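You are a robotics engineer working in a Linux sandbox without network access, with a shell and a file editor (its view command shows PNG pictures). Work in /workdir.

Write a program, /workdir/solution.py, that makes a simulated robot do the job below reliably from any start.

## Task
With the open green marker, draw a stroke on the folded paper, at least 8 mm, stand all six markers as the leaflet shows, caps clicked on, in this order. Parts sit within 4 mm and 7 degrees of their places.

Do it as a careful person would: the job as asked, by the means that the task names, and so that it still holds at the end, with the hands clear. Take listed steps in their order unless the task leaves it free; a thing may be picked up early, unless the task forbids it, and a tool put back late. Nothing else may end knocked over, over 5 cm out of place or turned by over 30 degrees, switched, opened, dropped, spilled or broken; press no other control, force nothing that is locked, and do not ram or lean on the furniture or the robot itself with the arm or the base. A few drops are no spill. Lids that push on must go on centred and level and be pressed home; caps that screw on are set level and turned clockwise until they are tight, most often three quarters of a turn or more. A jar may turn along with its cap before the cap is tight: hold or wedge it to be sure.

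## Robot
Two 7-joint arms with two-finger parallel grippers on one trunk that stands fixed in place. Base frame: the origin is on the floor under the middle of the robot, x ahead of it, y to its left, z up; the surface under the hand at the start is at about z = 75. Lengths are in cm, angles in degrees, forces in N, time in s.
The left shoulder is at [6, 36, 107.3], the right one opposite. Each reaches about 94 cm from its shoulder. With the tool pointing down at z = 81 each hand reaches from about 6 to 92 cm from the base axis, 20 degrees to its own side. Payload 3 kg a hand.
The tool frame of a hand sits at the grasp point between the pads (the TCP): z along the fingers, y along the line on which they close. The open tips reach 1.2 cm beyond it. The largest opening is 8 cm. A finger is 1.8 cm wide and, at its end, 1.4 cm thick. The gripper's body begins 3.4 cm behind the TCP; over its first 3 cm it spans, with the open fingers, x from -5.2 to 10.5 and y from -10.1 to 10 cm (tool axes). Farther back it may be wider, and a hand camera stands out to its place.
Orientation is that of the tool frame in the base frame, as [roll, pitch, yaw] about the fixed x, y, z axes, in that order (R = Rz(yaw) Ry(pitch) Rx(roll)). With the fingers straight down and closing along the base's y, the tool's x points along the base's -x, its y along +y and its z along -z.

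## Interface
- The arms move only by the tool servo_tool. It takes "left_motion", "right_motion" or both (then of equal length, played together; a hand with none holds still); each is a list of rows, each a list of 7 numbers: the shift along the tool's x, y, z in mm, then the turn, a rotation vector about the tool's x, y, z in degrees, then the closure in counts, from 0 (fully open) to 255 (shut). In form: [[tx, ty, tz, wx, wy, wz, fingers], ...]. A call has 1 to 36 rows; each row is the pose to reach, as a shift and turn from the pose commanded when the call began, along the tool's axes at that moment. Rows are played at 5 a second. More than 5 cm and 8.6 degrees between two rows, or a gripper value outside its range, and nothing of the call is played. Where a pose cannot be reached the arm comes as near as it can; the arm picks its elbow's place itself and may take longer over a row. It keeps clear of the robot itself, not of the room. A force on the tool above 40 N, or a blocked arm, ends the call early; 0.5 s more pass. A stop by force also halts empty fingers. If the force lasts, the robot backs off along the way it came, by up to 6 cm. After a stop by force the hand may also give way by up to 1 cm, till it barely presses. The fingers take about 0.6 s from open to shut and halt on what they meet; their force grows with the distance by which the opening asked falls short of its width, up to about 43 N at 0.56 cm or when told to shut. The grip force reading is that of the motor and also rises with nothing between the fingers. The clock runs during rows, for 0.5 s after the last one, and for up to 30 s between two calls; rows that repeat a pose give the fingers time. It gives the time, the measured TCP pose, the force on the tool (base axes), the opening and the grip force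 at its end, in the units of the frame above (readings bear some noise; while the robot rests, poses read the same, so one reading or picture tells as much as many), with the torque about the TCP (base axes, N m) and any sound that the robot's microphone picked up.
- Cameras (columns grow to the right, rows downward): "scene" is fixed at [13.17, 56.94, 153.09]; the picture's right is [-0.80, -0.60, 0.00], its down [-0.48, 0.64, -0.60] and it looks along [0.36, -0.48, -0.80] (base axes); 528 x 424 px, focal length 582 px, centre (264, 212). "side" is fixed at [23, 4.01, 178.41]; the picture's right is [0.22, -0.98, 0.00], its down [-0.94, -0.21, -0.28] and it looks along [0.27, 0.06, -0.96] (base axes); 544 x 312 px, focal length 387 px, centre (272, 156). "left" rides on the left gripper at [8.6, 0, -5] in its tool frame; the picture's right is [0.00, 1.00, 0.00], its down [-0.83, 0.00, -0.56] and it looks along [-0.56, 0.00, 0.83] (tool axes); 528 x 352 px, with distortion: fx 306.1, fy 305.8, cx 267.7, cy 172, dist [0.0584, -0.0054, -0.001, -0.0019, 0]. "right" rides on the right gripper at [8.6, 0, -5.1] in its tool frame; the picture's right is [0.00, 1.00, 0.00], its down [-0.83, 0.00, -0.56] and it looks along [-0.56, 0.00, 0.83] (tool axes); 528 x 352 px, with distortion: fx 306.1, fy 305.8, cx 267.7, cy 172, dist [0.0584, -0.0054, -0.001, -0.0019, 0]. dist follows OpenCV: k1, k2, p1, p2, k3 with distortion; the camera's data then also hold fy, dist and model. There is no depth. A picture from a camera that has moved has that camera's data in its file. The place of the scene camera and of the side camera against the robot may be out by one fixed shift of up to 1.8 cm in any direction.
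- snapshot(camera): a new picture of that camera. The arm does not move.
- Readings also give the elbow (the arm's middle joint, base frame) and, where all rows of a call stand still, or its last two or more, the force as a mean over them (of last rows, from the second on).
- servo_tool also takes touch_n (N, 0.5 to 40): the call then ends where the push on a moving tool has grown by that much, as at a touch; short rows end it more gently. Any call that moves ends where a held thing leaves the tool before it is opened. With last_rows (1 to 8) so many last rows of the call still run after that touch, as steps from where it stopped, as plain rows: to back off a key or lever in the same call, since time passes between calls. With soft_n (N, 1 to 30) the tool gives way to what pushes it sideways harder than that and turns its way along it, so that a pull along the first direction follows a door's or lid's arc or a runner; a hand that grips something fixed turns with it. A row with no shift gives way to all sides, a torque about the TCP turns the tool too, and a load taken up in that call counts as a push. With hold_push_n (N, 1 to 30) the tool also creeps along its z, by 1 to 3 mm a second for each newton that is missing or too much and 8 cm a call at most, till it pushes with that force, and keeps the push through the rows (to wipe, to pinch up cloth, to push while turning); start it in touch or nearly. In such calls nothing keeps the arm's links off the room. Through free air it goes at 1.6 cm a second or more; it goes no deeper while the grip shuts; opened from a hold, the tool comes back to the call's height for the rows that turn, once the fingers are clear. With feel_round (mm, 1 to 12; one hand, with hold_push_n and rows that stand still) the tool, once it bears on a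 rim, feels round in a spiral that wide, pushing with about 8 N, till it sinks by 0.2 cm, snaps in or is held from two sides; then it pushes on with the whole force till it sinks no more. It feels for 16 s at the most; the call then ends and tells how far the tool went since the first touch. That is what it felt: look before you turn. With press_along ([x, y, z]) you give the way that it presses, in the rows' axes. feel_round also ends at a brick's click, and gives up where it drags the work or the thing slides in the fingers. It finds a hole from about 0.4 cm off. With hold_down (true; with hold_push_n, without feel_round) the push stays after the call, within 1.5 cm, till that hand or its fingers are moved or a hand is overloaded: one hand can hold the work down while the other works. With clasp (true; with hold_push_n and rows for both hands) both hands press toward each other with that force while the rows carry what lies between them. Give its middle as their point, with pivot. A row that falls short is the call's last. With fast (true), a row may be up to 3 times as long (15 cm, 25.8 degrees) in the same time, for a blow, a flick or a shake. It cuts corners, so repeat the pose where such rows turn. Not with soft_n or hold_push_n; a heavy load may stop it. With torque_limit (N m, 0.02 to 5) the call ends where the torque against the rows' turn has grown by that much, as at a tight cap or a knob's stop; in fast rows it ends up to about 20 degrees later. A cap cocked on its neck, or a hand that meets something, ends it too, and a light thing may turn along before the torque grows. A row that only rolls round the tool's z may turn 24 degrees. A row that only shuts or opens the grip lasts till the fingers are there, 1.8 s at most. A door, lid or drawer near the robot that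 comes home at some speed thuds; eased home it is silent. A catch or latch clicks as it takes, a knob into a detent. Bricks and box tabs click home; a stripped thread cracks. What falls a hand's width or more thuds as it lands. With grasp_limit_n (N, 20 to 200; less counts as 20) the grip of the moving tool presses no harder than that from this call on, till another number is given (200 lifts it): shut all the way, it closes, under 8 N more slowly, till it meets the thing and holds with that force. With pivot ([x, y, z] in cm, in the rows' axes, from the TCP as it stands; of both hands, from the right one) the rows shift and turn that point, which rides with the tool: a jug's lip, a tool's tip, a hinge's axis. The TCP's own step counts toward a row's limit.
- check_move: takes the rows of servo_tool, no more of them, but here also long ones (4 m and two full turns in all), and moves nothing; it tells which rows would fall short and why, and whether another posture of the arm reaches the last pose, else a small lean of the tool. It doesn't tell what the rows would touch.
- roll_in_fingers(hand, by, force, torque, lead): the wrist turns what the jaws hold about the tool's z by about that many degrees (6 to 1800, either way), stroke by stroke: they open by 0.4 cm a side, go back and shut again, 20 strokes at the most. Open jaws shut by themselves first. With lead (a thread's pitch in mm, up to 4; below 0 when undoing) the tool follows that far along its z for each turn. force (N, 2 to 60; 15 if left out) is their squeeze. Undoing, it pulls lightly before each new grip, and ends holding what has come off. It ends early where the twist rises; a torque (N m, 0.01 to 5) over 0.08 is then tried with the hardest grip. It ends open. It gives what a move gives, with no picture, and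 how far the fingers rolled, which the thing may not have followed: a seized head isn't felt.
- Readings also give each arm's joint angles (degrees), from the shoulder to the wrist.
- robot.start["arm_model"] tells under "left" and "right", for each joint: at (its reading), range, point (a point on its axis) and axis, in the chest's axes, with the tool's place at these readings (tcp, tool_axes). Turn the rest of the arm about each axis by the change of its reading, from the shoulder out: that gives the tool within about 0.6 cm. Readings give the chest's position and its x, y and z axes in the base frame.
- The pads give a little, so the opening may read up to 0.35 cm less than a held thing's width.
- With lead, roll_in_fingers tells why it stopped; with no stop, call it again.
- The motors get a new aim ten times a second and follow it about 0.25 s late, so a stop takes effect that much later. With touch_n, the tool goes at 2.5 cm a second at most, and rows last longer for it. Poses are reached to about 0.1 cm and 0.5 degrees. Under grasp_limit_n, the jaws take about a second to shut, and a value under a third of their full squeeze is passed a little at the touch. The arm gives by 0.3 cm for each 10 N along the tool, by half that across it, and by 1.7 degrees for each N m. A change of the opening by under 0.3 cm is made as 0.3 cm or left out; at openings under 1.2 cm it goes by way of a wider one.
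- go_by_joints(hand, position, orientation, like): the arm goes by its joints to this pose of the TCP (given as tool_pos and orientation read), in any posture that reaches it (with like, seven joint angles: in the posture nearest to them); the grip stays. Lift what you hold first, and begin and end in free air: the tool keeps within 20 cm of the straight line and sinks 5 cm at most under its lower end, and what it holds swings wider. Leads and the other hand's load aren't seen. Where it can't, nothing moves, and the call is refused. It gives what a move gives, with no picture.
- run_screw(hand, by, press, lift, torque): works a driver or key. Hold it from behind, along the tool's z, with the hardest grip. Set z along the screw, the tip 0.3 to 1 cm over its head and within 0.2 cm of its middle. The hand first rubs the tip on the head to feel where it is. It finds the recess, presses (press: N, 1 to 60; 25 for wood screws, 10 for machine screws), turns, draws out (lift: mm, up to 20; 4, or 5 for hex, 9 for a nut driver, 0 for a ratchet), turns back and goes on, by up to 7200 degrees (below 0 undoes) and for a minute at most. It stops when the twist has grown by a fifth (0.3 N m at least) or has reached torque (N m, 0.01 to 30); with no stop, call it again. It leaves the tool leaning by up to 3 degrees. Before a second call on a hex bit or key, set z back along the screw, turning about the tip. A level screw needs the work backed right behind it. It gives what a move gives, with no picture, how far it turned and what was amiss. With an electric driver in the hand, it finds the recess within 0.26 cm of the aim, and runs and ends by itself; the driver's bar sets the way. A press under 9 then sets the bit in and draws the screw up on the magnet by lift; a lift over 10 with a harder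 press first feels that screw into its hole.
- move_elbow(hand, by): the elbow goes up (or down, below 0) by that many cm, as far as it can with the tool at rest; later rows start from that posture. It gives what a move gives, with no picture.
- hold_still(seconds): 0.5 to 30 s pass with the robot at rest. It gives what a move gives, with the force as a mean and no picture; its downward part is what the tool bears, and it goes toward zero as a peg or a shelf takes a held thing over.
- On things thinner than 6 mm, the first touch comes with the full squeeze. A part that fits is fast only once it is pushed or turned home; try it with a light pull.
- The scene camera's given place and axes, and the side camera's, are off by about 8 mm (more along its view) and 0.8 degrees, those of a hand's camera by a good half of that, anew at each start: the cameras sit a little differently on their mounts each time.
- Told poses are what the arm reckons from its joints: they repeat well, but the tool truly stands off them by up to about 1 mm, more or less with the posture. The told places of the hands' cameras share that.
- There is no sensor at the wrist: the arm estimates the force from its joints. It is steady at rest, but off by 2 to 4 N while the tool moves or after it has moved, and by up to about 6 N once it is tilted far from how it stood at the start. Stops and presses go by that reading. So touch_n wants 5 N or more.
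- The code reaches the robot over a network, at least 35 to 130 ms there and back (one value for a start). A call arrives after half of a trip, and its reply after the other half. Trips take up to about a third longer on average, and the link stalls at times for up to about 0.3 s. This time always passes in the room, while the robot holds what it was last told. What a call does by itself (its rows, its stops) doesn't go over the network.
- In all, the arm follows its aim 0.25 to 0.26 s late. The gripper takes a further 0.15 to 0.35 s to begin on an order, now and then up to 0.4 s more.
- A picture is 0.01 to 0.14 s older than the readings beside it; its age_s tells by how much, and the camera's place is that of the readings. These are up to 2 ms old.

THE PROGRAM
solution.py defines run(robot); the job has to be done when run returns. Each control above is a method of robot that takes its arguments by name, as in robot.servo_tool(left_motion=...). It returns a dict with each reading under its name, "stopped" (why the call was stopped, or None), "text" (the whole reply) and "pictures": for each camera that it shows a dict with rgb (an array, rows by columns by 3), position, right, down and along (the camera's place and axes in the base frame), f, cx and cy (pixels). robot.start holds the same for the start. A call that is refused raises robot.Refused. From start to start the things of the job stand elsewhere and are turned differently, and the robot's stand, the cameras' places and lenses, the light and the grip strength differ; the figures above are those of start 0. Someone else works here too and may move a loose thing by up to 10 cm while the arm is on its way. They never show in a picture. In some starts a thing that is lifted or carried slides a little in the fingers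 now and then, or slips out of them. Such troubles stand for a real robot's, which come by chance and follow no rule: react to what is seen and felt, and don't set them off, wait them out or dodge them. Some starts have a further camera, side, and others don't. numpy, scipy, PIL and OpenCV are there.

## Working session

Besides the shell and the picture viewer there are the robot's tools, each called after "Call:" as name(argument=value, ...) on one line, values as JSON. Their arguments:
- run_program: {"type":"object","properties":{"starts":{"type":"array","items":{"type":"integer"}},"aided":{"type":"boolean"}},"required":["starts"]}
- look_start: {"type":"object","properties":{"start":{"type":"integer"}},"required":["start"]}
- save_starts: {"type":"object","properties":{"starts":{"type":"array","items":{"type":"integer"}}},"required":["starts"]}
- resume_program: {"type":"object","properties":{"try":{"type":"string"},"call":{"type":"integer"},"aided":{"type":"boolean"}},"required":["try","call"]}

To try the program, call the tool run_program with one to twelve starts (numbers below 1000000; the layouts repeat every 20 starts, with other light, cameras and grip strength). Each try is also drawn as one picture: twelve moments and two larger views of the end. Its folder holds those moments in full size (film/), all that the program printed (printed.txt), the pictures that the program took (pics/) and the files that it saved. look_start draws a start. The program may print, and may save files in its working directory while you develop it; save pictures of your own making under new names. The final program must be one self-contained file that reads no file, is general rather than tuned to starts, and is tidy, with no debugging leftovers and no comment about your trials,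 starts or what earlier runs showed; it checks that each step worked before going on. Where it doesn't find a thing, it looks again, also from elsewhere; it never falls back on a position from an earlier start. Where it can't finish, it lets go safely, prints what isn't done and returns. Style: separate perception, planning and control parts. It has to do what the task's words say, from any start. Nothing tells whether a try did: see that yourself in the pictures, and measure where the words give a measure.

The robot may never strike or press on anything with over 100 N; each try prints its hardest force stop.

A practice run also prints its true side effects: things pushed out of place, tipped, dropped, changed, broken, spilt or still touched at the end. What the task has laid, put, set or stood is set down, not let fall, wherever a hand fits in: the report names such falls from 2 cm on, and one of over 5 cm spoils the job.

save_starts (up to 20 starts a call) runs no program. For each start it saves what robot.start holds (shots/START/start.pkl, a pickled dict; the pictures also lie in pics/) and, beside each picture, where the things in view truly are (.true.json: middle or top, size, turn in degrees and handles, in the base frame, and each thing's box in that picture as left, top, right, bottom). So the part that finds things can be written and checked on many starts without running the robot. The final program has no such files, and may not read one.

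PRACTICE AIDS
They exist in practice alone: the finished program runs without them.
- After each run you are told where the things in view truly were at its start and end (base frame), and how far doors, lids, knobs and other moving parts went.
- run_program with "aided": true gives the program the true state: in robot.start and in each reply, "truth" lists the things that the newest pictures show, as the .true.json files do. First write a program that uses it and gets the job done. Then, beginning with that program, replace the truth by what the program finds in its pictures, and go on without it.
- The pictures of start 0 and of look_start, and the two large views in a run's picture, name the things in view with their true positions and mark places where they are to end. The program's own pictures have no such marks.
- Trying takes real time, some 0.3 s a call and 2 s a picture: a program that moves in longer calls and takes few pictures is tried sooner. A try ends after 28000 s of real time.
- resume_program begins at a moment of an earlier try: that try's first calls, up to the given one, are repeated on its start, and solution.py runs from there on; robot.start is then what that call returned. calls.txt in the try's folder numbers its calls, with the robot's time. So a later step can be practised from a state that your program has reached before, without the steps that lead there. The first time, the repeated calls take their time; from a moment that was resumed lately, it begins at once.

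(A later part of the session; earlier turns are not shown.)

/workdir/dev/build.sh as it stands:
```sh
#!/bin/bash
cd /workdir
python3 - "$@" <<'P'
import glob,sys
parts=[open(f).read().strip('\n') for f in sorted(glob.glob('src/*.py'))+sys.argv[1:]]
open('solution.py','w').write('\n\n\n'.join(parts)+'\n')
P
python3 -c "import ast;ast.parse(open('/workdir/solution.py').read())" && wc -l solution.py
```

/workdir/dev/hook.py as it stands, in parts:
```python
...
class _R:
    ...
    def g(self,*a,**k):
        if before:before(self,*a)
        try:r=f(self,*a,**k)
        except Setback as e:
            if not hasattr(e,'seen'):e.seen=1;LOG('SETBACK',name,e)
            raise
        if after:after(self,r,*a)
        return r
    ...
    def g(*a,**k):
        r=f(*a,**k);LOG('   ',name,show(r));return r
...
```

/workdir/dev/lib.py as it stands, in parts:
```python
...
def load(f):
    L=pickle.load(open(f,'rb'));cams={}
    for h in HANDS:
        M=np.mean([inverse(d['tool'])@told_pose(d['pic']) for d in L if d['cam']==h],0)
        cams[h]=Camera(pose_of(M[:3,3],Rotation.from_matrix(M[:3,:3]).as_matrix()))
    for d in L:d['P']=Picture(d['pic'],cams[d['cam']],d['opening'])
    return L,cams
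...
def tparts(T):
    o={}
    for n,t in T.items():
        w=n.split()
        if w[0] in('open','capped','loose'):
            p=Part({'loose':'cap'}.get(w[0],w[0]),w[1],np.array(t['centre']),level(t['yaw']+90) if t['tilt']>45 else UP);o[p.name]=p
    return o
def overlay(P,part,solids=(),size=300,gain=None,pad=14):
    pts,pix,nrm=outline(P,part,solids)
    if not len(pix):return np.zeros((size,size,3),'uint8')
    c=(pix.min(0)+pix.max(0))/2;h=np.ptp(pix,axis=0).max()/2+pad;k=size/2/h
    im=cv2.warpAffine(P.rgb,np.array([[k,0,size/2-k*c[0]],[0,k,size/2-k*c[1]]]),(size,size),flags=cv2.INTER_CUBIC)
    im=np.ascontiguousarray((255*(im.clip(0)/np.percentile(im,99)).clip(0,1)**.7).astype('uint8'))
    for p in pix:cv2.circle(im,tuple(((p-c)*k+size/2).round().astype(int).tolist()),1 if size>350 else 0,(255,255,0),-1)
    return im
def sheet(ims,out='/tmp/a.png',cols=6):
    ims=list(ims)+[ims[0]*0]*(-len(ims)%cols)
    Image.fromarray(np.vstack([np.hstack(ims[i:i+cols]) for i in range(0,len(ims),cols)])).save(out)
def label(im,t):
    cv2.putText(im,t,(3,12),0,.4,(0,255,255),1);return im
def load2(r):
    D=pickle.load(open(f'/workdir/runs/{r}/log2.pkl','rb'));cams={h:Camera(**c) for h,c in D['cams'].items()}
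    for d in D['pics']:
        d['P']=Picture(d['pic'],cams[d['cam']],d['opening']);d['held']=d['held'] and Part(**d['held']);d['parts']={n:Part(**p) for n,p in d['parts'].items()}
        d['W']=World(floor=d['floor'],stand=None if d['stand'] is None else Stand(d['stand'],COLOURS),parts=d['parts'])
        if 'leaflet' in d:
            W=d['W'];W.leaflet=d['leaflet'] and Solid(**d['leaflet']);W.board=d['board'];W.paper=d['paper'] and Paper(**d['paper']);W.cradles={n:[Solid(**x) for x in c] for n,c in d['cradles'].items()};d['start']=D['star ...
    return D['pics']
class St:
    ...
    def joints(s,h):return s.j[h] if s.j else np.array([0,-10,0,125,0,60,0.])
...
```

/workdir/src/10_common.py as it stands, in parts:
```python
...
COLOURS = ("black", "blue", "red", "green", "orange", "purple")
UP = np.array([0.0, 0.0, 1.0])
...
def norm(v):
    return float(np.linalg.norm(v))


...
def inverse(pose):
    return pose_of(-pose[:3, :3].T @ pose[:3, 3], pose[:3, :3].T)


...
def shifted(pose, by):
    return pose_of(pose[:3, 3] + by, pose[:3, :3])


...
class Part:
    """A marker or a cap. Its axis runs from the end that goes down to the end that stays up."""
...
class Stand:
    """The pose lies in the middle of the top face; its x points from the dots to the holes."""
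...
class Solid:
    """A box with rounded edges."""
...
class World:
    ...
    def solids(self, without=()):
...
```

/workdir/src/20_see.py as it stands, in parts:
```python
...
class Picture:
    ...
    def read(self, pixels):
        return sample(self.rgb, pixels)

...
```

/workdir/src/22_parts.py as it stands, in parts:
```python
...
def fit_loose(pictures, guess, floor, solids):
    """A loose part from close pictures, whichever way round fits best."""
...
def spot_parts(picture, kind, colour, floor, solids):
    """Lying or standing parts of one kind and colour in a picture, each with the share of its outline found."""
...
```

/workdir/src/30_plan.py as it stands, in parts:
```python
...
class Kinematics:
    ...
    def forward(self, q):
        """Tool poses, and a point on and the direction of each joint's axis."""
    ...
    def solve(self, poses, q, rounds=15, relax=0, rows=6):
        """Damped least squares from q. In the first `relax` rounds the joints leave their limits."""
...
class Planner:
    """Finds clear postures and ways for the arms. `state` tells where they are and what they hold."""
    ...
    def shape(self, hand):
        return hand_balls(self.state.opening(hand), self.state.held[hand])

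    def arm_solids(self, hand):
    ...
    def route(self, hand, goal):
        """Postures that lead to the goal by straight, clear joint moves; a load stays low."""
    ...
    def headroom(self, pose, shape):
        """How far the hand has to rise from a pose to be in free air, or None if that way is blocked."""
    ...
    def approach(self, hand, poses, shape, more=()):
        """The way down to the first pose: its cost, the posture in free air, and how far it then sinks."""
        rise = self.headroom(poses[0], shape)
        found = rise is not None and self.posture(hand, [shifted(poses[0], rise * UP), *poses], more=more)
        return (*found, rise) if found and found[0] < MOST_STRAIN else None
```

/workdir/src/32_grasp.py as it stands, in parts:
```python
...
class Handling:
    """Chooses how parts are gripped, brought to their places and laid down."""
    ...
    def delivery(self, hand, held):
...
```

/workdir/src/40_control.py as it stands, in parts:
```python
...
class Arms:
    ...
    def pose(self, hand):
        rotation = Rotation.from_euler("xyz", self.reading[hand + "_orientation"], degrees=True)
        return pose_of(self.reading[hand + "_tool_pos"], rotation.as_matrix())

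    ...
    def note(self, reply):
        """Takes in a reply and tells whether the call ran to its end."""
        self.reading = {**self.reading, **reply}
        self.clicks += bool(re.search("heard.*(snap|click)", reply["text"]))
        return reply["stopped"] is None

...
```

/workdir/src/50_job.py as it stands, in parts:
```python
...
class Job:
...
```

```bash
cd /workdir && cat src/22_parts.py src/24_flat.py
```

```text
# ---- Markers and caps ----

# Radius over the distance from the foot. Between the two ends of BARREL a marker is white.
BARREL = (1.6, 10.0)
BODY = [(0.0, 0.0), (0.01, 0.7), (0.1, 0.8), (BARREL[0], 0.8), (BARREL[1], 0.8), (11.0, 0.8), (11.1, 0.7)]
PROFILE = {"open": np.array(BODY + [(11.11, 0.55), (12.1, 0.55), (12.99, 0.3), (13.0, 0.22),
                                    (13.4, 0.21), (13.68, 0.13), (13.79, 0.05), (13.8, 0.0)]),
           "capped": np.array(BODY + [(11.11, 0.81), (14.35, 0.81), (14.49, 0.66), (14.5, 0.0)]),
           "cap": np.array([(0.0, 0.0), (0.01, 0.8), (3.25, 0.81), (3.39, 0.66), (3.4, 0.0)])}


def meets_colour(kind, eye, points):
    """Which rays from the eye through the points first meet a part where it is coloured, in its frame."""
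    (s, r), (ds, dr) = PROFILE[kind][:-1].T, np.diff(PROFILE[kind], axis=0).T
    ray = points - eye
    base, gain = r + (eye[2] - s) * dr / ds, ray[:, 2:] * dr / ds
    a = (ray[:, :2] ** 2).sum(1, keepdims=True) - gain ** 2
    b = (ray[:, :2] @ eye[:2])[:, None] - base * gain
    square = b * b - a * (eye[:2] @ eye[:2] - base ** 2)
    t = (np.array([-1, 1])[:, None, None] * np.sqrt(np.maximum(square, 0)) - b) / a
    along = eye[2] + t * ray[:, 2:]
    first = np.where((square >= 0) & (t > 0) & (along >= s) & (along <= s + ds), t, 99).min((0, 2))
    along = eye[2] + first * ray[:, 2]
    return (first < 99) & ((kind == "cap") | (along < BARREL[0]) | (along > BARREL[1]))


def outline(picture, part, solids=()):
    """Points on the edges of a part's coloured areas, their pixels, and the outward normals there."""
    frame = pose_of(part.foot, axes_along(part.axis))
    eye = apply(inverse(frame), picture.eye)
    pitch = float(np.clip(2.5 / picture.scale(part.centre), 0.07, 0.3))
    points, tangents = [], []
    for (s0, r0), (s1, r1) in zip(PROFILE[part.kind], PROFILE[part.kind][1:]):
        if r0 > 0:
            ring = circle(int(2 * np.pi * r0 / pitch) + 3)
            points.append(r0 * ring + s0 * UP)
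            tangents.append(np.cross(UP, ring))
        cosine = (r0 + (eye[2] - s0) * (r1 - r0) / (s1 - s0)) / max(norm(eye[:2]), 1e-6)
        for sense in (-1, 1) if abs(cosine) < 1 and s1 - s0 > pitch else ():
            out = level(heading(eye) + sense * np.degrees(np.arccos(cosine)))
            line = np.linspace(r0 * out + s0 * UP, r1 * out + s1 * UP, int((s1 - s0) / pitch) + 2)
            points.append(line[1:-1])
            tangents.append(unit(np.diff(line[1:], axis=0)))
    points, tangents = np.vstack(points), np.vstack(tangents)
    sideways = 0.008 * unit(np.cross(tangents, points - eye))
    a, b = (meets_colour(part.kind, eye, points + k * sideways) for k in (-1, 1))
    keep = (a != b) & picture.shows(apply(frame, points), solids)
    pixels, onward, outward = (picture.project(apply(frame, p[keep])) for p in (
        points, points + 0.01 * tangents, points + sideways * np.where(a, 1, -1)[:, None]))
    normals = unit(onward - pixels)[:, ::-1] * [1, -1]
    normals *= np.sign((normals * (outward - pixels)).sum(1))[:, None]
    return apply(frame, points[keep]), pixels, normals


def jog(part, change):
    """A small motion about a part's middle."""
    return pose_of(part.centre) @ small_pose(change) @ pose_of(-part.centre)


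def edge_equations(picture, part, solids, reach):
    """For each point of the outline: how a jog moves it, where its edge is seen, and a weight."""
    points, pixels, normals = outline(picture, part, solids)
    if not len(points):
        return []
    offsets, weights = find_edges(picture, pixels, normals, part.colour, reach, picture.scale(part.centre))
    slopes = np.column_stack([((picture.project(apply(jog(part, step), points)) - pixels) * normals).sum(1)
                              for step in np.eye(6) * 0.01]) / 0.01
    return np.column_stack([slopes, offsets, weights])


def fit_part(pictures, part, prior, solids=(), reach=0.6):
    """Moves a part onto its edges in the pictures. `prior` gives a pose's misfit in standard deviations.

    Returns the part and the share of its outline that was found.
    """
    for reach in np.geomspace(reach, 0.08, 6):
        tables = [edge_equations(picture, part, solids, reach) for picture in pictures]
        tables = [table for table in tables if len(table) >= 8]
        if not tables:
            return part, 0.0
        rows = np.vstack(tables)
        slopes, offsets = rows[:, :6], rows[:, 6]
        weights = rows[:, 7] * np.concatenate([np.full(len(t), 8 / np.sqrt(len(t) + 20)) for t in tables])
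        misfit = prior(part)
        pulls = np.column_stack([prior(part.moved(jog(part, step))) - misfit for step in np.eye(6) * 0.01]) / 0.01
        damping = np.diag([1, 1, 1] + [part.length / 120] * 3) * 0.5 / reach
        change, tolerance = np.zeros(6), 0.6 + 2 * np.median(np.abs(offsets))
        for _ in range(5):
            trust = weights / np.sqrt(1 + ((offsets - slopes @ change) / tolerance) ** 2)
            change = np.linalg.lstsq(np.vstack([slopes * trust[:, None], pulls, damping]),
                                     np.concatenate([offsets * trust, -misfit, np.zeros(6)]), rcond=None)[0]
            tolerance = max(0.6, 0.7 * tolerance)
        part = part.moved(jog(part, change))
    near = 0.9 + 0.03 * max(picture.scale(part.centre) for picture in pictures)
    return part, float(np.mean((weights > 0) & (np.abs(offsets - slopes @ change) < near)))


def resting(part, floor, slack=1.0):
    """The prior of a part that lies or stands as this one does, on the floor or a little over it."""
    if abs(part.axis[2]) > 0.7:
        return lambda p: np.array([(p.centre[2] - floor - p.length / 2) / 0.4, *p.axis[:2] / 0.04]) / slack
    lift = 0.0 if part.kind == "cap" else 0.5
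    return lambda p: np.array([(p.centre[2] - floor - lift - RADIUS) / 0.4, p.axis[2] / 0.04]) / slack


def near_to(part):
    """The prior of a part that may have been pushed along the floor."""
    return lambda p: np.concatenate([(p.centre - part.centre) / [0.5, 0.5, 0.05], (p.axis - part.axis) / [0.1, 0.1, 0.01]])


def fit_resting(pictures, starts, floor, solids, slack=1.0, reach=0.6):
    """The best fit of a loose part from several starting poses, and how sure it is."""
    fits = [fit_part(pictures, start, resting(start, floor, slack), solids, reach) for start in starts]
    return max(((part, share * solidity(pictures[0], part, solids)) for part, share in fits), key=lambda fit: fit[1])


def scattered(cap):
    """Starting poses round a cap, which may have been taken together with its shadow."""
    return [cap] + [cap.moved(pose_of(0.45 * level(heading(cap.axis) + yaw))) for yaw in (0, 90, 180, 270)]


def fit_loose(pictures, guess, floor, solids):
    """A loose part from close pictures, whichever way round fits best."""
    starts = [guess, replace(guess, axis=-guess.axis, centre=guess.at(sum(BARREL) - guess.length / 2))]
    if guess.kind == "cap":
        seen = [part for part, _ in spot_parts(pictures[0], "cap", guess.colour, floor, solids)]
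        starts = sum([scattered(part) for part in [guess] + seen if norm(part.centre - guess.centre) < 2.5][:3], [])
    return fit_resting(pictures, starts, floor, solids, 2.0)


def fit_held(picture, tool, held, spread, solids=()):
    """The part between a tool's fingers, in that tool's frame, and the share of its outline found.

    `spread` tells how far it may have slid along itself and across, and turned, in the pads' plane.
    """
    pivot = -held.foot @ held.axis
    axes = np.array([held.axis, np.cross(held.axis, [0, 1, 0]), [0, 1, 0]])

    def prior(part):
        now = part.moved(inverse(tool))
        return np.concatenate([axes @ (now.at(pivot) - held.at(pivot)) / [spread[0], spread[1], 0.08],
                               np.degrees(axes[1:] @ now.axis) / [spread[2], 0.5]])

    best = held, 0.0
    for slide, twist in itertools.product((0, -0.8, 0.8), (0, -10, 10)):
        start = held.moved(tool @ pose_of(slide * held.axis, turn([0, 1, 0], twist)))
        part, share = fit_part([picture], start, prior, solids, 0.5)
        if share > best[1] + 0.04:
            best = part.moved(inverse(tool)), share
    return best


def fit_standing(pictures, marker, stand, solids):
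    """A marker whose foot is in its hole, where it may lean a little, and the share of its outline found."""
    bottom = stand.hole(marker.colour) - HOLE_DEPTH * UP

    def prior(part):
        return np.concatenate([(part.foot - bottom) / [0.08, 0.08, 0.1], part.axis[:2] / 0.02])
    part, share = fit_part(pictures, marker, prior, solids)
    return (part, share) if norm(part.foot - bottom) < 0.4 and angle_between(part.axis, UP) < 5 else (marker, 0.0)


def colour_mass(picture, colour, scale):
    """From 0 to 1 for each pixel: how much it looks like a small thing of that colour."""
    soft = cv2.GaussianBlur(picture.rgb, (0, 0), 1.0)
    if colour != "black":
        return picture.likeness(soft, colour).astype(np.float32)
    bright = cv2.morphologyEx(soft.max(-1) + 2, cv2.MORPH_OPEN, disc(0.45 * scale))
    grey = ramp(np.linalg.norm(chroma_of(soft) - picture.camera.cast - BLACK, axis=-1), 0.45, 0.25)
    return (grey * ramp(bright / cv2.morphologyEx(bright, cv2.MORPH_CLOSE, disc(1.6 * scale)), 0.7, 0.38)).astype(np.float32)


def solidity(picture, part, solids):
    """Near 0 where a supposed black cap is rather a shadow or a piece of something larger; else 1."""
    if part.name != "black cap":
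        return 1.0
    _, pixels, normals = outline(picture, part, solids)
    if len(pixels) < 8:
        return 0.0
    middle = picture.project(part.centre)
    inside = picture.read(middle + np.multiply.outer((0.2, 0.4, 0.6, 0.75, 0.85), pixels - middle))
    outside = picture.read(pixels + np.multiply.outer(1 + np.array([0.4, 0.55]) * picture.scale(part.centre), normals))
    least, usual = (np.median(inside.mean(-1)) + 2) / (np.percentile(outside.mean((0, 2)), [8, 50]) + 2)
    tint = norm(chroma_of(inside.mean((0, 1))) - picture.camera.cast - BLACK)
    return float(ramp(least, 1.05, 0.8) * ramp(usual, 0.58, 0.42) * ramp(tint, 0.24, 0.13))


def stencil(kind):
    """Places (along the axis from the middle, across it) that have a part's colour, and places that don't."""
    if kind == "cap":
        inside = [(a, b) for a in (-1.3, -0.6, 0, 0.6, 1.3) for b in (-0.5, 0, 0.5)]
        outside = [(a, b) for a in (-1.2, 0, 1.2) for b in (-1.3, 1.3)] + [(a, b) for a in (-2.4, 2.4) for b in (-0.4, 0.4)]
        return [np.array(inside)], [np.array(outside[:6]), np.array(outside[6:])]
    half = LENGTH[kind] / 2
    ends = [np.array([(s - half, b) for s in row for b in (-0.3, 0.3)]) for row in ((0.5, 1.1), (10.5, 11.3, 12.2))]
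    return ends, [np.array([(s - half, b) for s in (2.3, 3, 4, 5) for b in (-0.3, 0.3)])]


def spot_parts(picture, kind, colour, floor, solids):
    """Lying or standing parts of one kind and colour in a picture, each with the share of its outline found."""
    height = floor + (0.85 if kind == "cap" else 1.3)
    scale = picture.scale(picture.on_level(picture.middle, height)[0])
    mass = colour_mass(picture, colour, scale)
    smooth = cv2.GaussianBlur(mass, (0, 0), 0.5 * scale)
    peaks = (smooth > 0.35) & (smooth >= cv2.dilate(smooth, np.ones((int(scale) * 2 + 1,) * 2)))
    if not peaks.any():
        return []
    seeds = picture.on_level(blobs(peaks, 1)[0], height)
    ways = circle(24)[:12] if kind == "cap" else circle(180)
    back = np.array([-0.5, 0, 0.5]) if kind == "cap" else np.arange(10.4, 13.1, 0.5) - LENGTH[kind] / 2
    guesses = []
    for seed in seeds[picture.shows(seeds, solids)]:
        centres = seed - back[:, None, None] * ways

        def share(places):
            spots = centres[:, :, None] + places[:, :1] * ways[:, None] + places[:, 1:] * np.cross(UP, ways)[:, None]
            return sample(mass, picture.project(spots)).mean(-1)
        inside, outside = stencil(kind)
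        score = np.min([share(p) for p in inside], axis=0) - np.mean([share(p) for p in outside], axis=0)
        i, j = np.unravel_index(score.argmax(), score.shape)
        guesses.append((score[i, j], Part(kind, colour, centres[i, j], ways[j])))
    guesses = [part for score, part in sorted(guesses, key=lambda g: -g[0])[:9] if score > 0.25]
    if kind == "cap":
        guesses += [replace(g, centre=picture.on_level(picture.project(g.centre), floor + g.length / 2)[0], axis=UP)
                    for g in guesses]
    fits = [fit_resting([picture], [g], floor, solids) for g in guesses]
    fits = [(part, share * np.sqrt(picture.shows(part.spine, solids).mean()))
            for part, share in fits if all(solid.distance(part.spine).min() > 0.45 for solid in solids)]
    return sorted(fits, key=lambda fit: -fit[1])


def hollowness(picture, cap, solids=()):
    """Above 0 where the cap's foot looks open or its top shut, below 0 where it is the other way round.

    An open end is darker in its middle than on its rim, and much darker than the cap's side.
    """
    toward = unit(picture.eye - cap.centre)
    facing = toward @ cap.axis
    end = cap.top if facing > 0 else cap.foot
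    ring = circle(24) @ axes_along(cap.axis).T
    middle, rim = (end + np.multiply.outer(radii, ring) for radii in ((0.1, 0.18, 0.26, 0.34, 0.42), (0.62, 0.65)))
    if abs(facing) < 0.5 or picture.shows(rim, solids).mean() < 0.9:
        return 0.0
    inner, outer = (np.percentile(uniform_filter1d(picture.read(picture.project(p)).mean((0, 2)), 7, mode="wrap"),
                                  [0, 50]) + 1 for p in (middle, rim))
    flank = cap.spine[:, None] + RADIUS * ring[np.argsort(ring @ toward)[-7:]]
    side = np.median(picture.read(picture.project(flank)).mean(-1)) + 1
    sunk = np.log(outer / inner).mean() + np.clip(0.45 * (np.log(side / inner[0]) - 1.5), -0.12, 0.6)
    return float(-np.sign(facing) * max(sunk / 0.27 - 1, -1.5))


# ---- The paper, the stroke and the leaflet ----

def top_view(picture, frame, xs, ys):
    """A grid of places in a frame's x-y plane, and the picture's colours there."""
    spots = apply(frame, np.stack(np.meshgrid(xs, ys, [0.0], indexing="ij"), -1)[:, :, 0])
    return spots, sample(cv2.GaussianBlur(picture.rgb, (0, 0), 0.8), picture.project(spots))


def paleness(picture, rgb):
    """About 0 for white and grey in any light, less for the greenish board and the yellowish table."""
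    return (chroma_of(rgb) - picture.camera.cast).mean(-1)


def spot_paper(picture, floor, solids):
    pitch = 0.2
    ticks = np.arange(-26, 26, pitch)
    spots, rgb = top_view(picture, pose_of(picture.on_level(picture.middle, floor)[0]), ticks, ticks)
    pale, seen = paleness(picture, cv2.GaussianBlur(rgb, (0, 0), 1.5)), picture.shows(spots, solids)
    board = np.median(pale[seen])
    for margin in (0.045, 0.03, 0.06, 0.075):
        mask = cv2.medianBlur((seen & (pale > board + margin)).astype(np.uint8), 5)
        mask = cv2.morphologyEx(mask, cv2.MORPH_OPEN, disc(9))
        for contour in cv2.findContours(mask, cv2.RETR_EXTERNAL, cv2.CHAIN_APPROX_NONE)[0]:
            rim = spots[contour[:, 0, 1], contour[:, 0, 0], :2].astype(np.float32)
            middle, sides, yaw = cv2.minAreaRect(rim)
            if np.allclose(sorted(sides)[::-1], PAPER_SIZE, rtol=0.2) and cv2.contourArea(rim) > 0.8 * np.prod(sides):
                inside = cv2.fillPoly(np.zeros_like(mask), [contour], 1) > 0
                pose = pose_of([*middle, floor], turn(UP, yaw if sides[0] > sides[1] else yaw + 90))
                return Paper(pose, float(board + np.median(pale[inside])) / 2)
    return None


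def is_paper(picture, paper, spot, solids):
    """Whether what shows round a spot looks like the paper on all sides."""
    ticks = np.linspace(-2.2, 2.2, 30)
    spots, rgb = top_view(picture, pose_of(spot, paper.pose[:3, :3]), ticks, ticks)
    seen = picture.shows(spots, solids)
    thirds = itertools.product(np.split(np.arange(30), 3), repeat=2)
    patches = [rgb[np.ix_(*part)][seen[np.ix_(*part)]] for part in thirds]
    votes = [paleness(picture, patch.mean(0)) > paper.paleness for patch in patches if len(patch) > 25]
    return len(votes) >= 3 and np.mean(votes) > 0.8


def stroke_length(picture, spot, colour, solids):
    """The length of the longest thin mark of that colour near a spot on the paper."""
    pitch = 0.04
    ticks = np.arange(-2.5, 2.5, pitch)
    spots, rgb = top_view(picture, pose_of(spot), ticks, ticks)
    seen = picture.shows(spots, solids)
    if not seen.any():
        return 0.0
    tint = chroma_of(rgb) - np.median(chroma_of(rgb[seen]), axis=0)
    inked = seen & (tint @ unit(CHROMA[colour][0]) > np.maximum(0.2, 0.7 * np.linalg.norm(tint, axis=-1)))
    contours = cv2.findContours(inked.astype(np.uint8), cv2.RETR_EXTERNAL, cv2.CHAIN_APPROX_NONE)[0]
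    sizes = [pitch * np.sort(cv2.minAreaRect(contour)[1]) for contour in contours]
    return max((length - width for width, length in sizes if 0.05 < width < 0.8), default=0.0)


def leaflet_room(foot, width):
    """The room taken by a leaflet that leans back from a lower edge along the pose's y."""
    return Solid(foot @ pose_of([0, 0, 0], turn([0, 1, 0], LEAFLET_LEAN)) @ pose_of([9.5, 0, 14]),
                 np.array([10, width / 2, 16.5]))


def spot_leaflet(picture, stand):
    """Finds the leaflet by its lower edge, where the yellowish table ends behind the stand."""
    pitch, best, found = 0.5, 0.3, None
    xs, ys = np.arange(6, 36, pitch), np.arange(-42, 42, pitch)
    for yaw in np.arange(-30, 31, 1.0):
        frame = stand.pose @ pose_of([0, 0, -2 * STAND_HALF[2] - BOARD_THICKNESS], turn(UP, yaw))
        spots, rgb = top_view(picture, frame, xs, ys)
        blue, seen = chroma_of(rgb)[..., 1], picture.shows(spots)
        edge = np.where(seen[2:] & seen[:-2], 1.3 * ramp(blue[2:] - blue[:-2], 0.03, 0.13) - 0.3, 0)
        score = uniform_filter1d(edge, int(LEAFLET_WIDTH / pitch), axis=1, mode="constant")
        i, j = np.unravel_index(score.argmax(), score.shape)
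        if score[i, j] > best:
            best, found = score[i, j], leaflet_room(frame @ pose_of([xs[i + 1], ys[j], 0]), LEAFLET_WIDTH + 6)
    return found
```

```bash
cd /workdir && grep -n "" runs/010_start15/debug.txt | sed -n '/ p43 /,/ p49 /p' | cut -c1-200 | head -50; ls runs/010_start15; sed -n 186,204p runs/010_start15/calls.txt | cut -c1-400
```

```text
calls.txt
debug.txt
film
film.png
log2.pkl
pics
printed.txt
solution.py
186 274.6 s servo_tool
187 275.6 s hold_still
188 277.6 s servo_tool
189 278.6 s hold_still
190 278.7 s snapshot
191 281.5 s servo_tool
192 283.2 s hold_still
193 285.2 s hold_still
194 287.2 s hold_still
195 289.6 s hold_still
196 291.5 s go_by_joints
197 293.1 s go_by_joints
198 296.0 s servo_tool
199 297.4 s servo_tool
200 298.4 s hold_still
201 300.4 s servo_tool
202 302.0 s servo_tool
203 304.1 s go_by_joints
204 306.3 s go_by_joints
```

```bash
cd /workdir && grep -n "" runs/010_start11/debug.txt | sed -n '/ p119 /,$p' | cut -c1-210 | head -70
```

```text
324: 575  901.6 p119     fit_standing 0.96
325: 575  901.6 p119 standing True <red marker [73.53 -1.77 84.43] [-0.006, -0.001, 1.0]> (73.70 -1.80 84.00)
326: 575  901.6 p119 > put_cap black
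327: 575  901.6 p119 > find black cap
328: 587  919.4 p122     fit_loose 0.61
329: 599  940.9 p124     hollowness 0.00
330: 599  940.9 p124     hollowness 0.00
331: 599  940.9 p124     hollowness 0.24
332: 599  940.9 p124     hollowness -2.82
333: 599  940.9 p124 inspect <black cap [ 74.92 -20.65  76.49] [-0.983, 0.181, 0.003]> -> <black cap [ 74.88 -20.65  76.74] [0.982, -0.186, 0.007]> err [-0.02  0.05  0.04] tilt 89.6/90 yaw -11/169.0
334: 599  940.9 p124 > take <black cap [ 74.88 -20.65  76.74] [0.982, -0.186, 0.007]> right G(<black cap [0.19 0.   0.71] [-0.0, -1.0, -0.0]> open 5.1 cost 2.1)
335: 605  951.9 p125 pre black cap [-0.16 -0.39 -0.01] 0.45
336: 605  951.9 p125 SETBACK take the black cap is no longer where it was
337: 607  955.8 p125 > put_cap black
338: 607  955.8 p125 > find black cap
339: 618  968.8 p128     fit_loose 0.60
340: 630  991.1 p130     hollowness 0.00
341: 630  991.1 p130     hollowness 0.00
342: 630  991.1 p130     hollowness -1.12
343: 630  991.1 p130     hollowness -1.64
344: 630  991.1 p130 inspect <black cap [ 74.92 -20.66  76.59] [-0.982, 0.187, 0.005]> -> <black cap [ 74.87 -20.62  76.7 ] [0.984, -0.176, 0.009]> err [-0.03  0.08 -0.  ] tilt 89.5/90 yaw -10/169.0
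345: 630  991.1 p130 > take <black cap [ 74.87 -20.62  76.7 ] [0.984, -0.176, 0.009]> right G(<black cap [0.2  0.   0.75] [-0.0, -1.0, -0.0]> open 5.1 cost 2.1)
346: 635 1000.9 p131 pre black cap [-0.06 -0.19 -0.03] 0.54
347: 638 1006.2 p131 gripped <black cap [0.19 0.   0.74] [0.0, -1.0, -0.0]> 3.36
348: 641 1009.2 p132 hold black cap [0.19 0.   0.74] lean 0.0 side -57.3 w 3.36 err [-0.02  0.01 -0.1 ] tilt 90.0/90 yaw -10/170.0
349: 641 1009.2 p132 > lay_down right
350: 648 1023.0 p132 > find black cap
351: 658 1036.9 p135     fit_loose 0.73
352: 662 1042.0 p136     hollowness 1.50
353: 662 1042.0 p136     hollowness 1.50
354: 662 1042.0 p136     hollowness 1.50
355: 662 1042.0 p136 inspect <black cap [ 75.14 -25.83  76.54] [1.0, -0.002, -0.006]> -> None None
356: 672 1056.0 p139     fit_loose 0.73
357: 680 1069.7 p141     hollowness 0.00
358: 680 1069.7 p141     hollowness 0.00
359: 680 1069.7 p141     hollowness 2.81
360: 680 1069.7 p141     hollowness 1.50
361: 680 1069.7 p141 inspect <black cap [ 75.1  -25.87  76.62] [1.0, -0.008, -0.006]> -> <black cap [ 75.04 -25.84  76.72] [1.0, -0.002, -0.0]> err [0.04 0.06 0.02] tilt 90.0/90 yaw -0/180.0
362: 680 1069.7 p141 > take <black cap [ 75.04 -25.84  76.72] [1.0, -0.002, -0.0]> right G(<black cap [0.06 0.   0.63] [0.996, -0.0, -0.087]> open 3.8 cost 1.2)
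363: 686 1080.4 p142 pre black cap [0.05 0.   0.  ] 0.58
364: 692 1089.2 p142 gripped <black cap [-0.03  0.    0.71] [0.996, -0.0, -0.09]> 1.56
365: 695 1092.2 p143     fit_held 0.56
366: 695 1092.2 p143   own <black cap [-0.16 -0.01  0.72] [0.996, 0.002, -0.092]> 0.07 False
367: 695 1092.2 p143 hold black cap [-0.03  0.    0.71] lean 5.2 side -0.0 w 1.56 err [ 0.17 -0.05 -0.06] tilt 89.9/89 yaw -15/165.0
368: 695 1092.2 p143 > bring right
369: 701 1102.2 p144     fit_held 0.58
370: 701 1102.2 p144   own <black cap [-0.18 -0.01  0.72] [0.996, 0.0, -0.091]> 0.09 False
371: 701 1102.2 p144 hold black cap [-0.03  0.    0.71] lean 5.2 side -0.0 w 1.56 err [0.03 0.04 0.13] tilt 0.2/1 yaw 66/224.0
372: 704 1107.7 p145     fit_held 0.95
373: 704 1107.7 p145   side <black cap [-0.17  0.02  0.76] [0.995, -0.0, -0.102]>
374: 704 1107.7 p145     fit_held 0.61
375: 704 1107.7 p145 hold black cap [-0.13 -0.    0.69] lean 5.8 side -0.0 w 1.56 err [-0.01  0.04  0.03] tilt 0.6/1 yaw 162/224.0
376: 704 1107.7 p145     stand_change [-0.    0.03 -0.    0.12]
377: 704 1107.7 p145     fit_standing 0.99
378: 704 1107.7 p145 standing True <black marker [73.59  7.28 83.94] [0.001, 0.004, 1.0]> (73.60 7.20 84.00)
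379: 704 1107.7 p145     hollowness 1.50
380: 711 1117.0 p146     fit_held 0.65
381: 711 1117.0 p146   own <black cap [-0.13 -0.01  0.68] [0.995, 0.0, -0.102]> 0.01 False
382: 711 1117.0 p146 hold black cap [-0.13 -0.    0.69] lean 5.8 side -0.0 w 1.56 err [-0.01 -0.01  0.08] tilt 0.2/0 yaw 44/224.0
383: 712 1121.7 p146 in (0 0 0) 0.05 [0.04 0.04 0.3 ] [-0.2  0.3  0.5]
384: 713 1123.0 p146    F [-0.3  0.1  3.8] [72.98  7.29 90.25]
385: 714 1124.4 p146    F [-0.5 -0.3  7. ] [72.99  7.3  90.24]
386: 715 1125.8 p146    F [-0.8 -0.3 10.4] [73.06  7.37 90.23]
387: 716 1127.1 p146    F [-1.1 -0.5 13.3] [73.06  7.41 90.17]
388: 717 1128.5 p146   .. servo_tool heard: snap
389: 717 1128.5 p146    F [-1.3 -0.6 16.7] [73.08  7.42 90.13]
390: 718 1130.0 p146    F [-0.2 -0.1  2.4] [72.97  7.37 90.15]
391: 718 1130.0 p146 pressed True [0.04 0.08 0.11] [-0.2 -0.1  2.4]
392: 724 1137.7 p147     fit_standing 0.99
393: 724 1137.7 p147 standing True <black marker [73.61  7.29 84.32] [0.004, 0.004, 1.0]> (73.60 7.30 84.00)
```

```bash
cd /workdir && awk '$1>=170 && $1<=225' runs/010_start15/debug.txt | cut -c1-200 | head -50; cat > /tmp/x.py <<'E'
exec(open('/workdir/dev/lib.py').read())
L=load2('010_start11')
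ims=[]
for i in (120,121,122,123,124,125,131,133,134,135,136,142):
    d=L[i];T=tparts(d['truth'])['black cap']
    ims.append(label(overlay(d['P'],T,size=240,pad=25),'%d %s'%(i,d['name'][-18:])))
sheet(ims)
E
python3 /tmp/x.py
```

```text
 179  261.4 p44     fit_loose 0.99
 179  261.4 p44 inspect <blue marker [ 37.28 -36.02  77.16] [1.0, -0.001, 0.005]> -> <blue marker [ 37.36 -35.98  77.43] [1.0, -0.001, 0.002]> err [-0.04  0.02 -0.07] tilt 89.9/90 yaw -0/0.0
 179  261.4 p44 > take <blue marker [ 37.36 -35.98  77.43] [1.0, -0.001, 0.002]> right G(<blue marker [-0.6   0.    0.05] [0.996, 0.0, -0.087]> open 3.3 cost 0.9)
 184  270.3 p45 pre blue marker [-0.04 -0.03  0.05] 0.91
 187  275.6 p45 gripped <blue marker [-0.57 -0.    0.05] [0.996, -0.0, -0.091]> 1.48
 190  278.6 p46     fit_held 0.85
 190  278.6 p46   own <blue marker [-0.56  0.01  0.04] [0.994, -0.004, -0.114]> 0.08 False
 190  278.6 p46 hold blue marker [-0.57 -0.    0.05] lean 5.2 side -0.0 w 1.48 err [ 0.05  0.02 -0.12] tilt 89.9/90 yaw -0/0.0
 190  278.6 p46 > bring right
 192  281.5 p46 REFUSED go_by_joints it found no way there; nothing moved
 192  281.5 p46 SETBACK bring there is no way to the stand
 193  283.2 p46 > stand_marker blue
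 193  283.2 p46 > bring right
 194  283.2 p46 REFUSED go_by_joints it found no way there; nothing moved
 194  283.2 p46 SETBACK bring there is no way to the stand
 195  285.2 p46 > stand_marker blue
 195  285.2 p46 > bring right
 196  285.2 p46 REFUSED go_by_joints it found no way there; nothing moved
 196  285.2 p46 SETBACK bring there is no way to the stand
 197  287.2 p46 > stand_marker blue
 197  287.2 p46 > bring right
 198  287.2 p46 REFUSED go_by_joints it found no way there; nothing moved
 198  287.2 p46 SETBACK bring there is no way to the stand
 199  289.6 p46 > stand_marker red
 199  289.6 p46 > lay_down right
 206  302.0 p46 > find red marker
 216  313.1 p49     fit_loose 0.98
 216  313.1 p49 inspect <red marker [ 37.36 -30.5   77.12] [1.0, -0.002, 0.013]> -> <red marker [ 37.39 -30.49  77.43] [1.0, -0.001, 0.003]> err [-0.01  0.01 -0.07] tilt 89.8/90 yaw -0/0.0
 216  313.1 p49 > take <red marker [ 37.39 -30.49  77.43] [1.0, -0.001, 0.003]> right G(<red marker [-0.6   0.    0.05] [0.996, 0.0, -0.087]> open 3.3 cost 0.8)
 220  321.9 p50 pre red marker [-0.04  0.02  0.03] 0.93
 223  327.2 p50 gripped <red marker [-0.59  0.    0.01] [0.996, 0.0, -0.087]> 1.48
```

View /tmp/a.png

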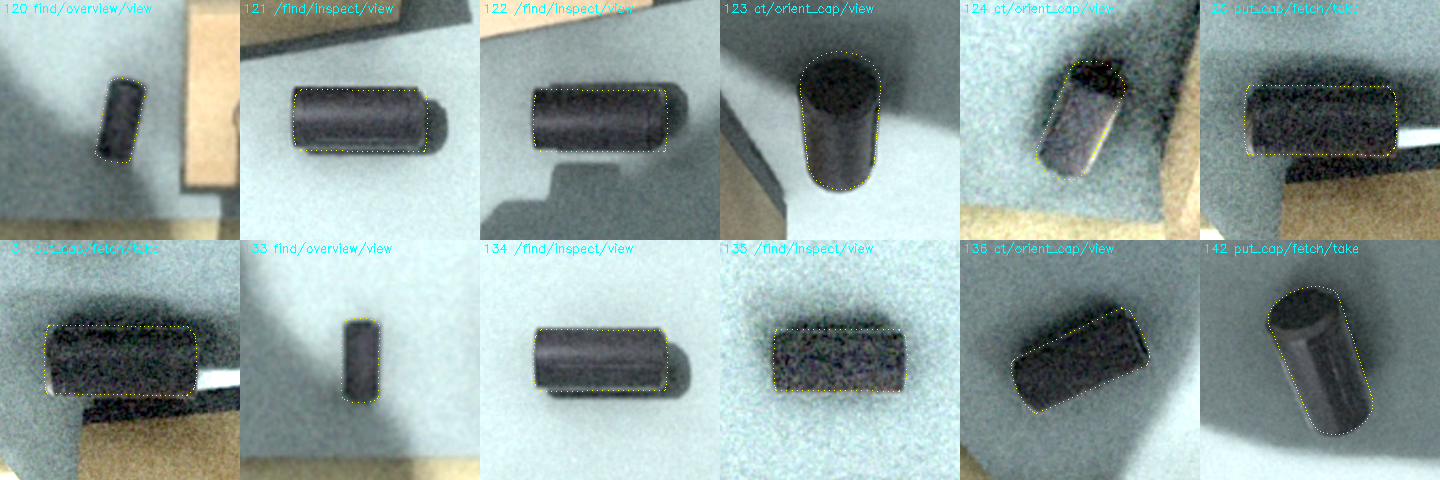

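```bash
cd /workdir && cat > /tmp/x.py <<'E'
exec(open('/workdir/dev/lib.py').read())
L=load2('010_start11')
d=L[135];W=d['W'];g=W.parts['black cap'];sol=W.solids(['black cap'])
Ps=[L[134]['P'],L[135]['P']]
print(g)
print(fit_loose(Ps,g,W.floor,sol))
for p,s in spot_parts(Ps[0],'cap','black',W.floor,sol):print(p.centre,p.axis,s)
print([P.eye-g.centre for P in Ps+[L[136]['P']]])
L=load2('010_start15')
d=L[46];W=d['W'];st=St(d['joints']);st.held={'left':None,'right':d['held']};st.opening=lambda h:8. if h=='left' else 1.5
pl=Planner(d['start'],W,st);H=Handling(pl)
print(d['joints'],d['tool'][:3,3])
dv=H.delivery('right',d['held']);print(dv.before[:3,3],dv.cost)
way=pl.approach('right',[dv.before,dv.over,dv.seated],pl.shape('right'),pl.arm_solids('left'));print(way)
arm=pl.arms['right'];print(arm.low,arm.high)
r=pl.headroom(d['tool'],pl.shape('right'));print(r)
st.j['right']=arm.solve(shifted(d['tool'],r*UP),st.j['right'])[0][0]
print(st.j['right'])
for q in pl.route('right',way[1]):print(q,arm.forward(q)[0][0][:3,3],arm.forward(q)[1][0,3:5].ravel())
E
python3 /tmp/x.py
```

```text
Part(kind='cap', colour='black', centre=array([ 75.14, -25.83,  76.54]), axis=array([ 1.  , -0.  , -0.01]))
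(Part(kind='cap', colour='black', centre=array([ 75.86, -26.55,  78.46]), axis=array([-0.1 , -0.39,  0.92])), 0.7268041237113402)
[ 75.26 -26.69  78.72] [ 1.   -0.01  0.01] 0.7857142857142857
[ 74.01 -32.6   79.26] [0.04 0.   1.  ] 0.6942148760330579
[ 73.68 -33.51  77.24] [ 0.  1. -0.] 0.5014361441948705
[ 77.21 -17.44  77.74] [-0.01  0.01  1.  ] 0.001911410916491584
[ 77.41 -16.86  77.25] [0.12 0.99 0.02] 0.0
[ 75.18 -25.97  77.62] [0. 0. 1.] 0.0
[ 72.14 -19.11  77.63] [-0. -0.  1.] 0.0
[array([-0.12, -5.83, 16.39]), array([ 0.1 , -6.21, 16.31]), array([-3.89, -8.89, 13.84])]
{'left': array([ -3.7, -40.8,  -9.4, 154.1,  -6.6,  66.8,  -8.3]), 'right': array([ -86.5,   27.8,   70.2,  160.6,  -64.3,   31.2, -135.4])} [ 37.92 -35.99  79.9 ]
[39.65  2.77 89.68] 0.9205714567827661
(0.9204686370152949, array([  30.6 ,   26.09,   37.97,  142.12, -115.95,   91.92,  -21.69]), np.float64(0.0))
[-164.  -99. -164.    6. -164.  -33. -209.] [164.  99. 164. 174. 164. 179. 119.]
1.5
[ -93.27   26.42   78.07  161.87  -59.52   32.2  -138.85]
[-30.68  15.08  73.69 155.22 -82.95  62.28 -84.78] [ 38.72 -18.1   85.22] [ 19.02 -34.53 137.2   29.06 -14.14 105.15]
[  30.6    26.09   37.97  142.12 -115.95   91.92  -21.69] [39.65  2.77 89.68] [ 20.4  -21.58 132.81  19.77  -0.45  99.7 ]
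```

```bash
cd /workdir && cat > /tmp/mk.py <<'E'
exec(open('/workdir/dev/lib.py').read())
import base64
D=pickle.load(open('/workdir/runs/010_start15/log2.pkl','rb'))
d={k:v for k,v in D['pics'][46].items() if k not in('pic','truth')}
open('/tmp/exp.py','w').write('''
import pickle,base64
np.set_printoptions(precision=1,suppress=True,linewidth=200)
d=pickle.loads(base64.b64decode(%r))
def run(robot):
    job=Job(robot);W=job.world;W.floor=d['floor'];W.stand=Stand(d['stand'],COLOURS);W.parts={n:Part(**p) for n,p in d['parts'].items()}
    W.leaflet=Solid(**d['leaflet']);W.board=d['board'];W.cradles={n:[Solid(**x) for x in c] for n,c in d['cradles'].items()}
    a=job.arms;h='right';a.held[h]=Part(**d['held']);a.closure[h]=255;pl=job.planner;arm=pl.arms[h]
    dv=job.handling.delivery(h,a.held[h]);way=pl.approach(h,[dv.before,dv.over,dv.seated],pl.shape(h),pl.arm_solids('left'))
    print(a.joints(h),a.pose(h)[:3,3]);stops=pl.route(h,way[1]);print(np.array(stops))
    def go(q,depth=0):
        p=arm.forward(q)[0][0]
        try:
            r=robot.go_by_joints(hand=h,position=p[:3,3].tolist(),orientation=Rotation.from_matrix(p[:3,:3]).as_euler("xyz",degrees=True).tolist(),like=q.tolist());a.note(r);print(depth,'ok',a.joints(h)-q);return True
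        except robot.Refused as e:
            print(depth,q,p[:3,3],e)
            c=inverse(a.pose(h))@p
            if depth==0:print(robot.check_move(right_motion=[[*(10*c[:3,3]).tolist(),*Rotation.from_matrix(c[:3,:3]).as_rotvec(degrees=True).tolist(),255]])['text'][:400])
            return depth<2 and go((q+a.joints(h))/2,depth+1) and go(q,depth+1)
    for q in stops:go(q)
'''%base64.b64encode(pickle.dumps(d)))
E
python3 /tmp/mk.py && dev/build.sh /tmp/exp.py
```

```text
2012 solution.py
```

Call:
resume_program(try="010_start15", call=191, aided=true)

```text
start 15: the program crashed; ended at 282 s after 0 calls; force stops 0; side effects: tm blue is still touched; picture: runs/011_start15/film.png
truly, at the start (base frame, cm): open green marker middle [37.4, 17.0, 77.5], turned -90.0 degrees; folded paper middle [37.0, -3.9, 76.0], its own corners [[30.7, -0.3, 75.9], [30.7, -7.4, 76.1], [43.1, -7.7, 76.1], [43.1, 0.0, 75.9]], 40% lying open; open black marker middle [37.4, 22.5, 77.5], turned -90.0 degrees; open blue marker middle [37.4, -36.0, 77.5], turned -90.0 degrees; open red marker middle [37.4, -30.5, 77.5], turned -90.0 degrees; open orange marker middle [37.4, 28.0, 77.5], turned -90.0 degrees; capped purple marker middle [37.7, -25.0, 77.5], turned -90.0 degrees; loose black cap middle [49.2, -23.8, 76.7], turned 35.0 degrees; loose blue cap middle [51.3, 20.5, 76.7], turned -45.0 degrees; loose red cap middle [54.4, 16.6, 76.7], turned 54.0 degrees; loose green cap middle [52.9, -28.3, 76.7], turned 21.0 degrees; loose orange cap middle [54.4, -37.0, 76.7], turned -42.0 degrees; marker stand leaflet middle [77.0, 5.9, 88.3], turned -81.0 degrees; marker stand middle [53.0, -4.0, 78.0], turned -90.0 degrees; trying board middle [44.0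, -4.0, 76.3], turned -90.0 degrees; small whiteboard middle [63.5, 50.0, 75.4], turned -87.0 degrees
truly, at the end (base frame, cm): open green marker middle [53.7, -6.2, 84.0], turned -90.0 degrees; folded paper middle [37.0, -3.9, 76.0], its own corners [[30.7, -0.3, 75.9], [30.7, -7.4, 76.1], [43.1, -7.7, 76.1], [43.1, -0.1, 75.9]], 40% lying open; open black marker middle [37.4, 22.5, 77.5], turned -90.0 degrees; open blue marker middle [37.3, -36.0, 81.5], turned -90.0 degrees; open red marker middle [37.4, -30.5, 77.5], turned -90.0 degrees; open orange marker middle [53.6, -10.7, 84.0], turned -90.0 degrees; capped purple marker middle [37.7, -25.0, 77.5], turned -90.0 degrees; loose black cap middle [49.2, -23.8, 76.7], turned 36.0 degrees; loose blue cap middle [51.3, 20.5, 76.7], turned -45.0 degrees; loose red cap middle [54.4, 16.6, 76.7], turned 54.0 degrees; loose green cap middle [52.9, -28.3, 76.7], turned 21.0 degrees; loose orange cap middle [54.4, -37.0, 76.7], turned -43.0 degrees; trying board middle [44.0, -4.0, 76.3], turned -90.0 degrees; marker stand middle [53.0, -4.0, 78.0], turned -90.0 degrees; small whiteboard middle [63.5, 50.0, 75.4], turned -87.0 degrees
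Traceback (most recent call last):
  File "solution.py", line 1998, in run
    job=Job(robot);W=job.world;W.floor=d['floor'];W.stand=Stand(d['stand'],COLOURS);W.parts={n:Part(**p) for n,p in d['parts'].items()}
  File "solution.py", line 1745, in __init__
    self.observer = Observer(robot, self.mover, self.world)
                    ~~~~~~~~^^^^^^^^^^^^^^^^^^^^^^^^^^^^^^^
  File "solution.py", line 1466, in __init__
    self.mounts = {hand: [inverse(self.arms.pose(hand)) @ told_pose(robot.start["pictures"][hand])] for hand in HANDS}
                                                                    ~~~~~~~~~~~~~~~~~~~~~~~^^^^^^
KeyError: 'left'
```

```bash
cd /workdir && sed -i 's/^def run(robot):/Observer=lambda *a:type("O",(),{})()\ndef run(robot):/' /tmp/mk.py && python3 /tmp/mk.py && dev/build.sh /tmp/exp.py
```

```text
2013 solution.py
```

Call:
resume_program(try="010_start15", call=191, aided=true)

```text
start 15: the program ran to its end; ended at 288 s after 5 calls; force stops 0; side effects: tm blue is still touched; picture: runs/012_start15/film.png
truly, at the start (base frame, cm): open green marker middle [37.4, 17.0, 77.5], turned -90.0 degrees; folded paper middle [37.0, -3.9, 76.0], its own corners [[30.7, -0.3, 75.9], [30.7, -7.4, 76.1], [43.1, -7.7, 76.1], [43.1, 0.0, 75.9]], 40% lying open; open black marker middle [37.4, 22.5, 77.5], turned -90.0 degrees; open blue marker middle [37.4, -36.0, 77.5], turned -90.0 degrees; open red marker middle [37.4, -30.5, 77.5], turned -90.0 degrees; open orange marker middle [37.4, 28.0, 77.5], turned -90.0 degrees; capped purple marker middle [37.7, -25.0, 77.5], turned -90.0 degrees; loose black cap middle [49.2, -23.8, 76.7], turned 35.0 degrees; loose blue cap middle [51.3, 20.5, 76.7], turned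 -45.0 degrees; loose red cap middle [54.4, 16.6, 76.7], turned 54.0 degrees; loose green cap middle [52.9, -28.3, 76.7], turned 21.0 degrees; loose orange cap middle [54.4, -37.0, 76.7], turned -42.0 degrees; marker stand leaflet middle [77.0, 5.9, 88.3], turned -81.0 degrees; marker stand middle [53.0, -4.0, 78.0], turned -90.0 degrees; trying board middle [44.0, -4.0, 76.3], turned -90.0 degrees; small whiteboard middle [63.5, 50.0, 75.4], turned -87.0 degrees
truly, at the end (base frame, cm): open green marker middle [53.7, -6.2, 84.0], turned -90.0 degrees; folded paper middle [37.0, -3.9, 76.0], its own corners [[30.7, -0.3, 75.9], [30.7, -7.4, 76.1], [43.1, -7.7, 76.1], [43.1, -0.1, 75.9]], 40% lying open; open black marker middle [37.4, 22.5, 77.5], turned -90.0 degrees; open blue marker middle [39.6, 2.7, 89.1], turned -90.0 degrees; open red marker middle [37.4, -30.5, 77.5], turned -90.0 degrees; open orange marker middle [53.6, -10.7, 84.0], turned -90.0 degrees; capped purple marker middle [37.7, -25.0, 77.5], turned -90.0 degrees; loose black cap middle [49.2, -23.8, 76.7], turned 36.0 degrees; loose blue cap middle [51.3, 20.5, 76.7], turned -45.0 degrees; loose red cap middle [54.4, 16.6, 76.7], turned 54.0 degrees; loose green cap middle [52.9, -28.3, 76.7], turned 21.0 degrees; loose orange cap middle [54.4, -37.0, 76.7], turned -43.0 degrees; trying board middle [44.0, -4.0, 76.3], turned -90.0 degrees; marker stand middle [53.0, -4.0, 78.0], turned -90.0 degrees; marker stand leaflet middle [77.0, 5.9, 88.3], turned -81.0 degrees; small whiteboard middle [63.5, 50.0, 75.4], turned -87.0 degrees
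[ -93.1   26.8   77.9  161.8  -60.1   32.5 -138.4] [ 37.9 -35.9  81.4]
[[ -30.6   15.3   73.7  155.3  -83.3   62.5  -84.5]
 [  30.6   26.1   38.   142.1 -115.9   91.9  -21.7]]
0 [-30.6  15.3  73.7 155.3 -83.3  62.5 -84.5] [ 38.7 -18.1  85.2] it found no way there; nothing moved
every row is in reach
1 ok [ 0.7 -1.8 -0.7  0.2  1.2 -1.8 -0.7]
1 ok [ 2.5 -2.  -2.4 -0.1  1.2 -1.8 -0.6]
0 ok [ 1.5 -0.4 -1.6 -0.   0.1 -0.4  0.4]
```

```bash
cd /workdir && cat dev/ed.py && cat > /tmp/x.py <<'E'
import pickle,glob,numpy as np
for f in sorted(glob.glob('runs/0*/log2.pkl')):
    if f[5:8] not in('009','010'):continue
    L=pickle.load(open(f,'rb'))['pics'];last={};out=[];taken=set()
    for i,d in enumerate(L):
        if d['held']:taken.add(d['held']['colour']+(' cap' if d['held']['kind']=='cap' else ' marker'))
        for n,t in d['truth'].items():
            if 'centre' not in t or any(n.endswith(k) for k in taken):continue
            c=np.array(t['centre'])
            if n in last and np.linalg.norm(c-last[n])>0.35:out.append((i,n,(c-last[n]).round(1).tolist()))
            last[n]=c
    print(f[5:-9],out)
E
python3 /tmp/x.py
```

```text
def sub(f,a,b):
    s=open('/workdir/src/'+f).read();assert s.count(a)>=1,(f,a);open('/workdir/src/'+f,'w').write(s.replace(a,b))
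def between(f,a,b,new):
    s=open('/workdir/src/'+f).read();i=s.index(a);j=s.index(b,i) if b else len(s);open('/workdir/src/'+f,'w').write(s[:i]+new+s[j:])
009_start10 []
009_start2 []
009_start3 []
009_start8 [(79, 'marker cap', [-1.6, 0.2, 0.3])]
010_start11 []
010_start12 [(91, 'marker cap', [1.6, -0.2, -0.3]), (93, 'marker cap', [-1.6, 0.2, 0.3])]
010_start13 [(83, 'marker cap', [-1.6, 0.2, 0.3])]
010_start15 [(94, 'marker cap', [1.6, -0.2, -0.3]), (96, 'marker cap', [-1.6, 0.2, 0.3])]
010_start17 [(88, 'marker cap', [1.6, -0.2, -0.3]), (89, 'marker cap', [-1.6, 0.2, 0.3])]
010_start3 []
010_start4 [(96, 'marker cap', [1.6, -0.2, -0.3]), (97, 'marker cap', [-1.6, 0.2, 0.3])]
010_start5 []
010_start6 [(78, 'marker cap', [-1.6, 0.2, 0.3])]
010_start7 [(94, 'marker cap', [-1.6, 0.2, 0.3])]
```

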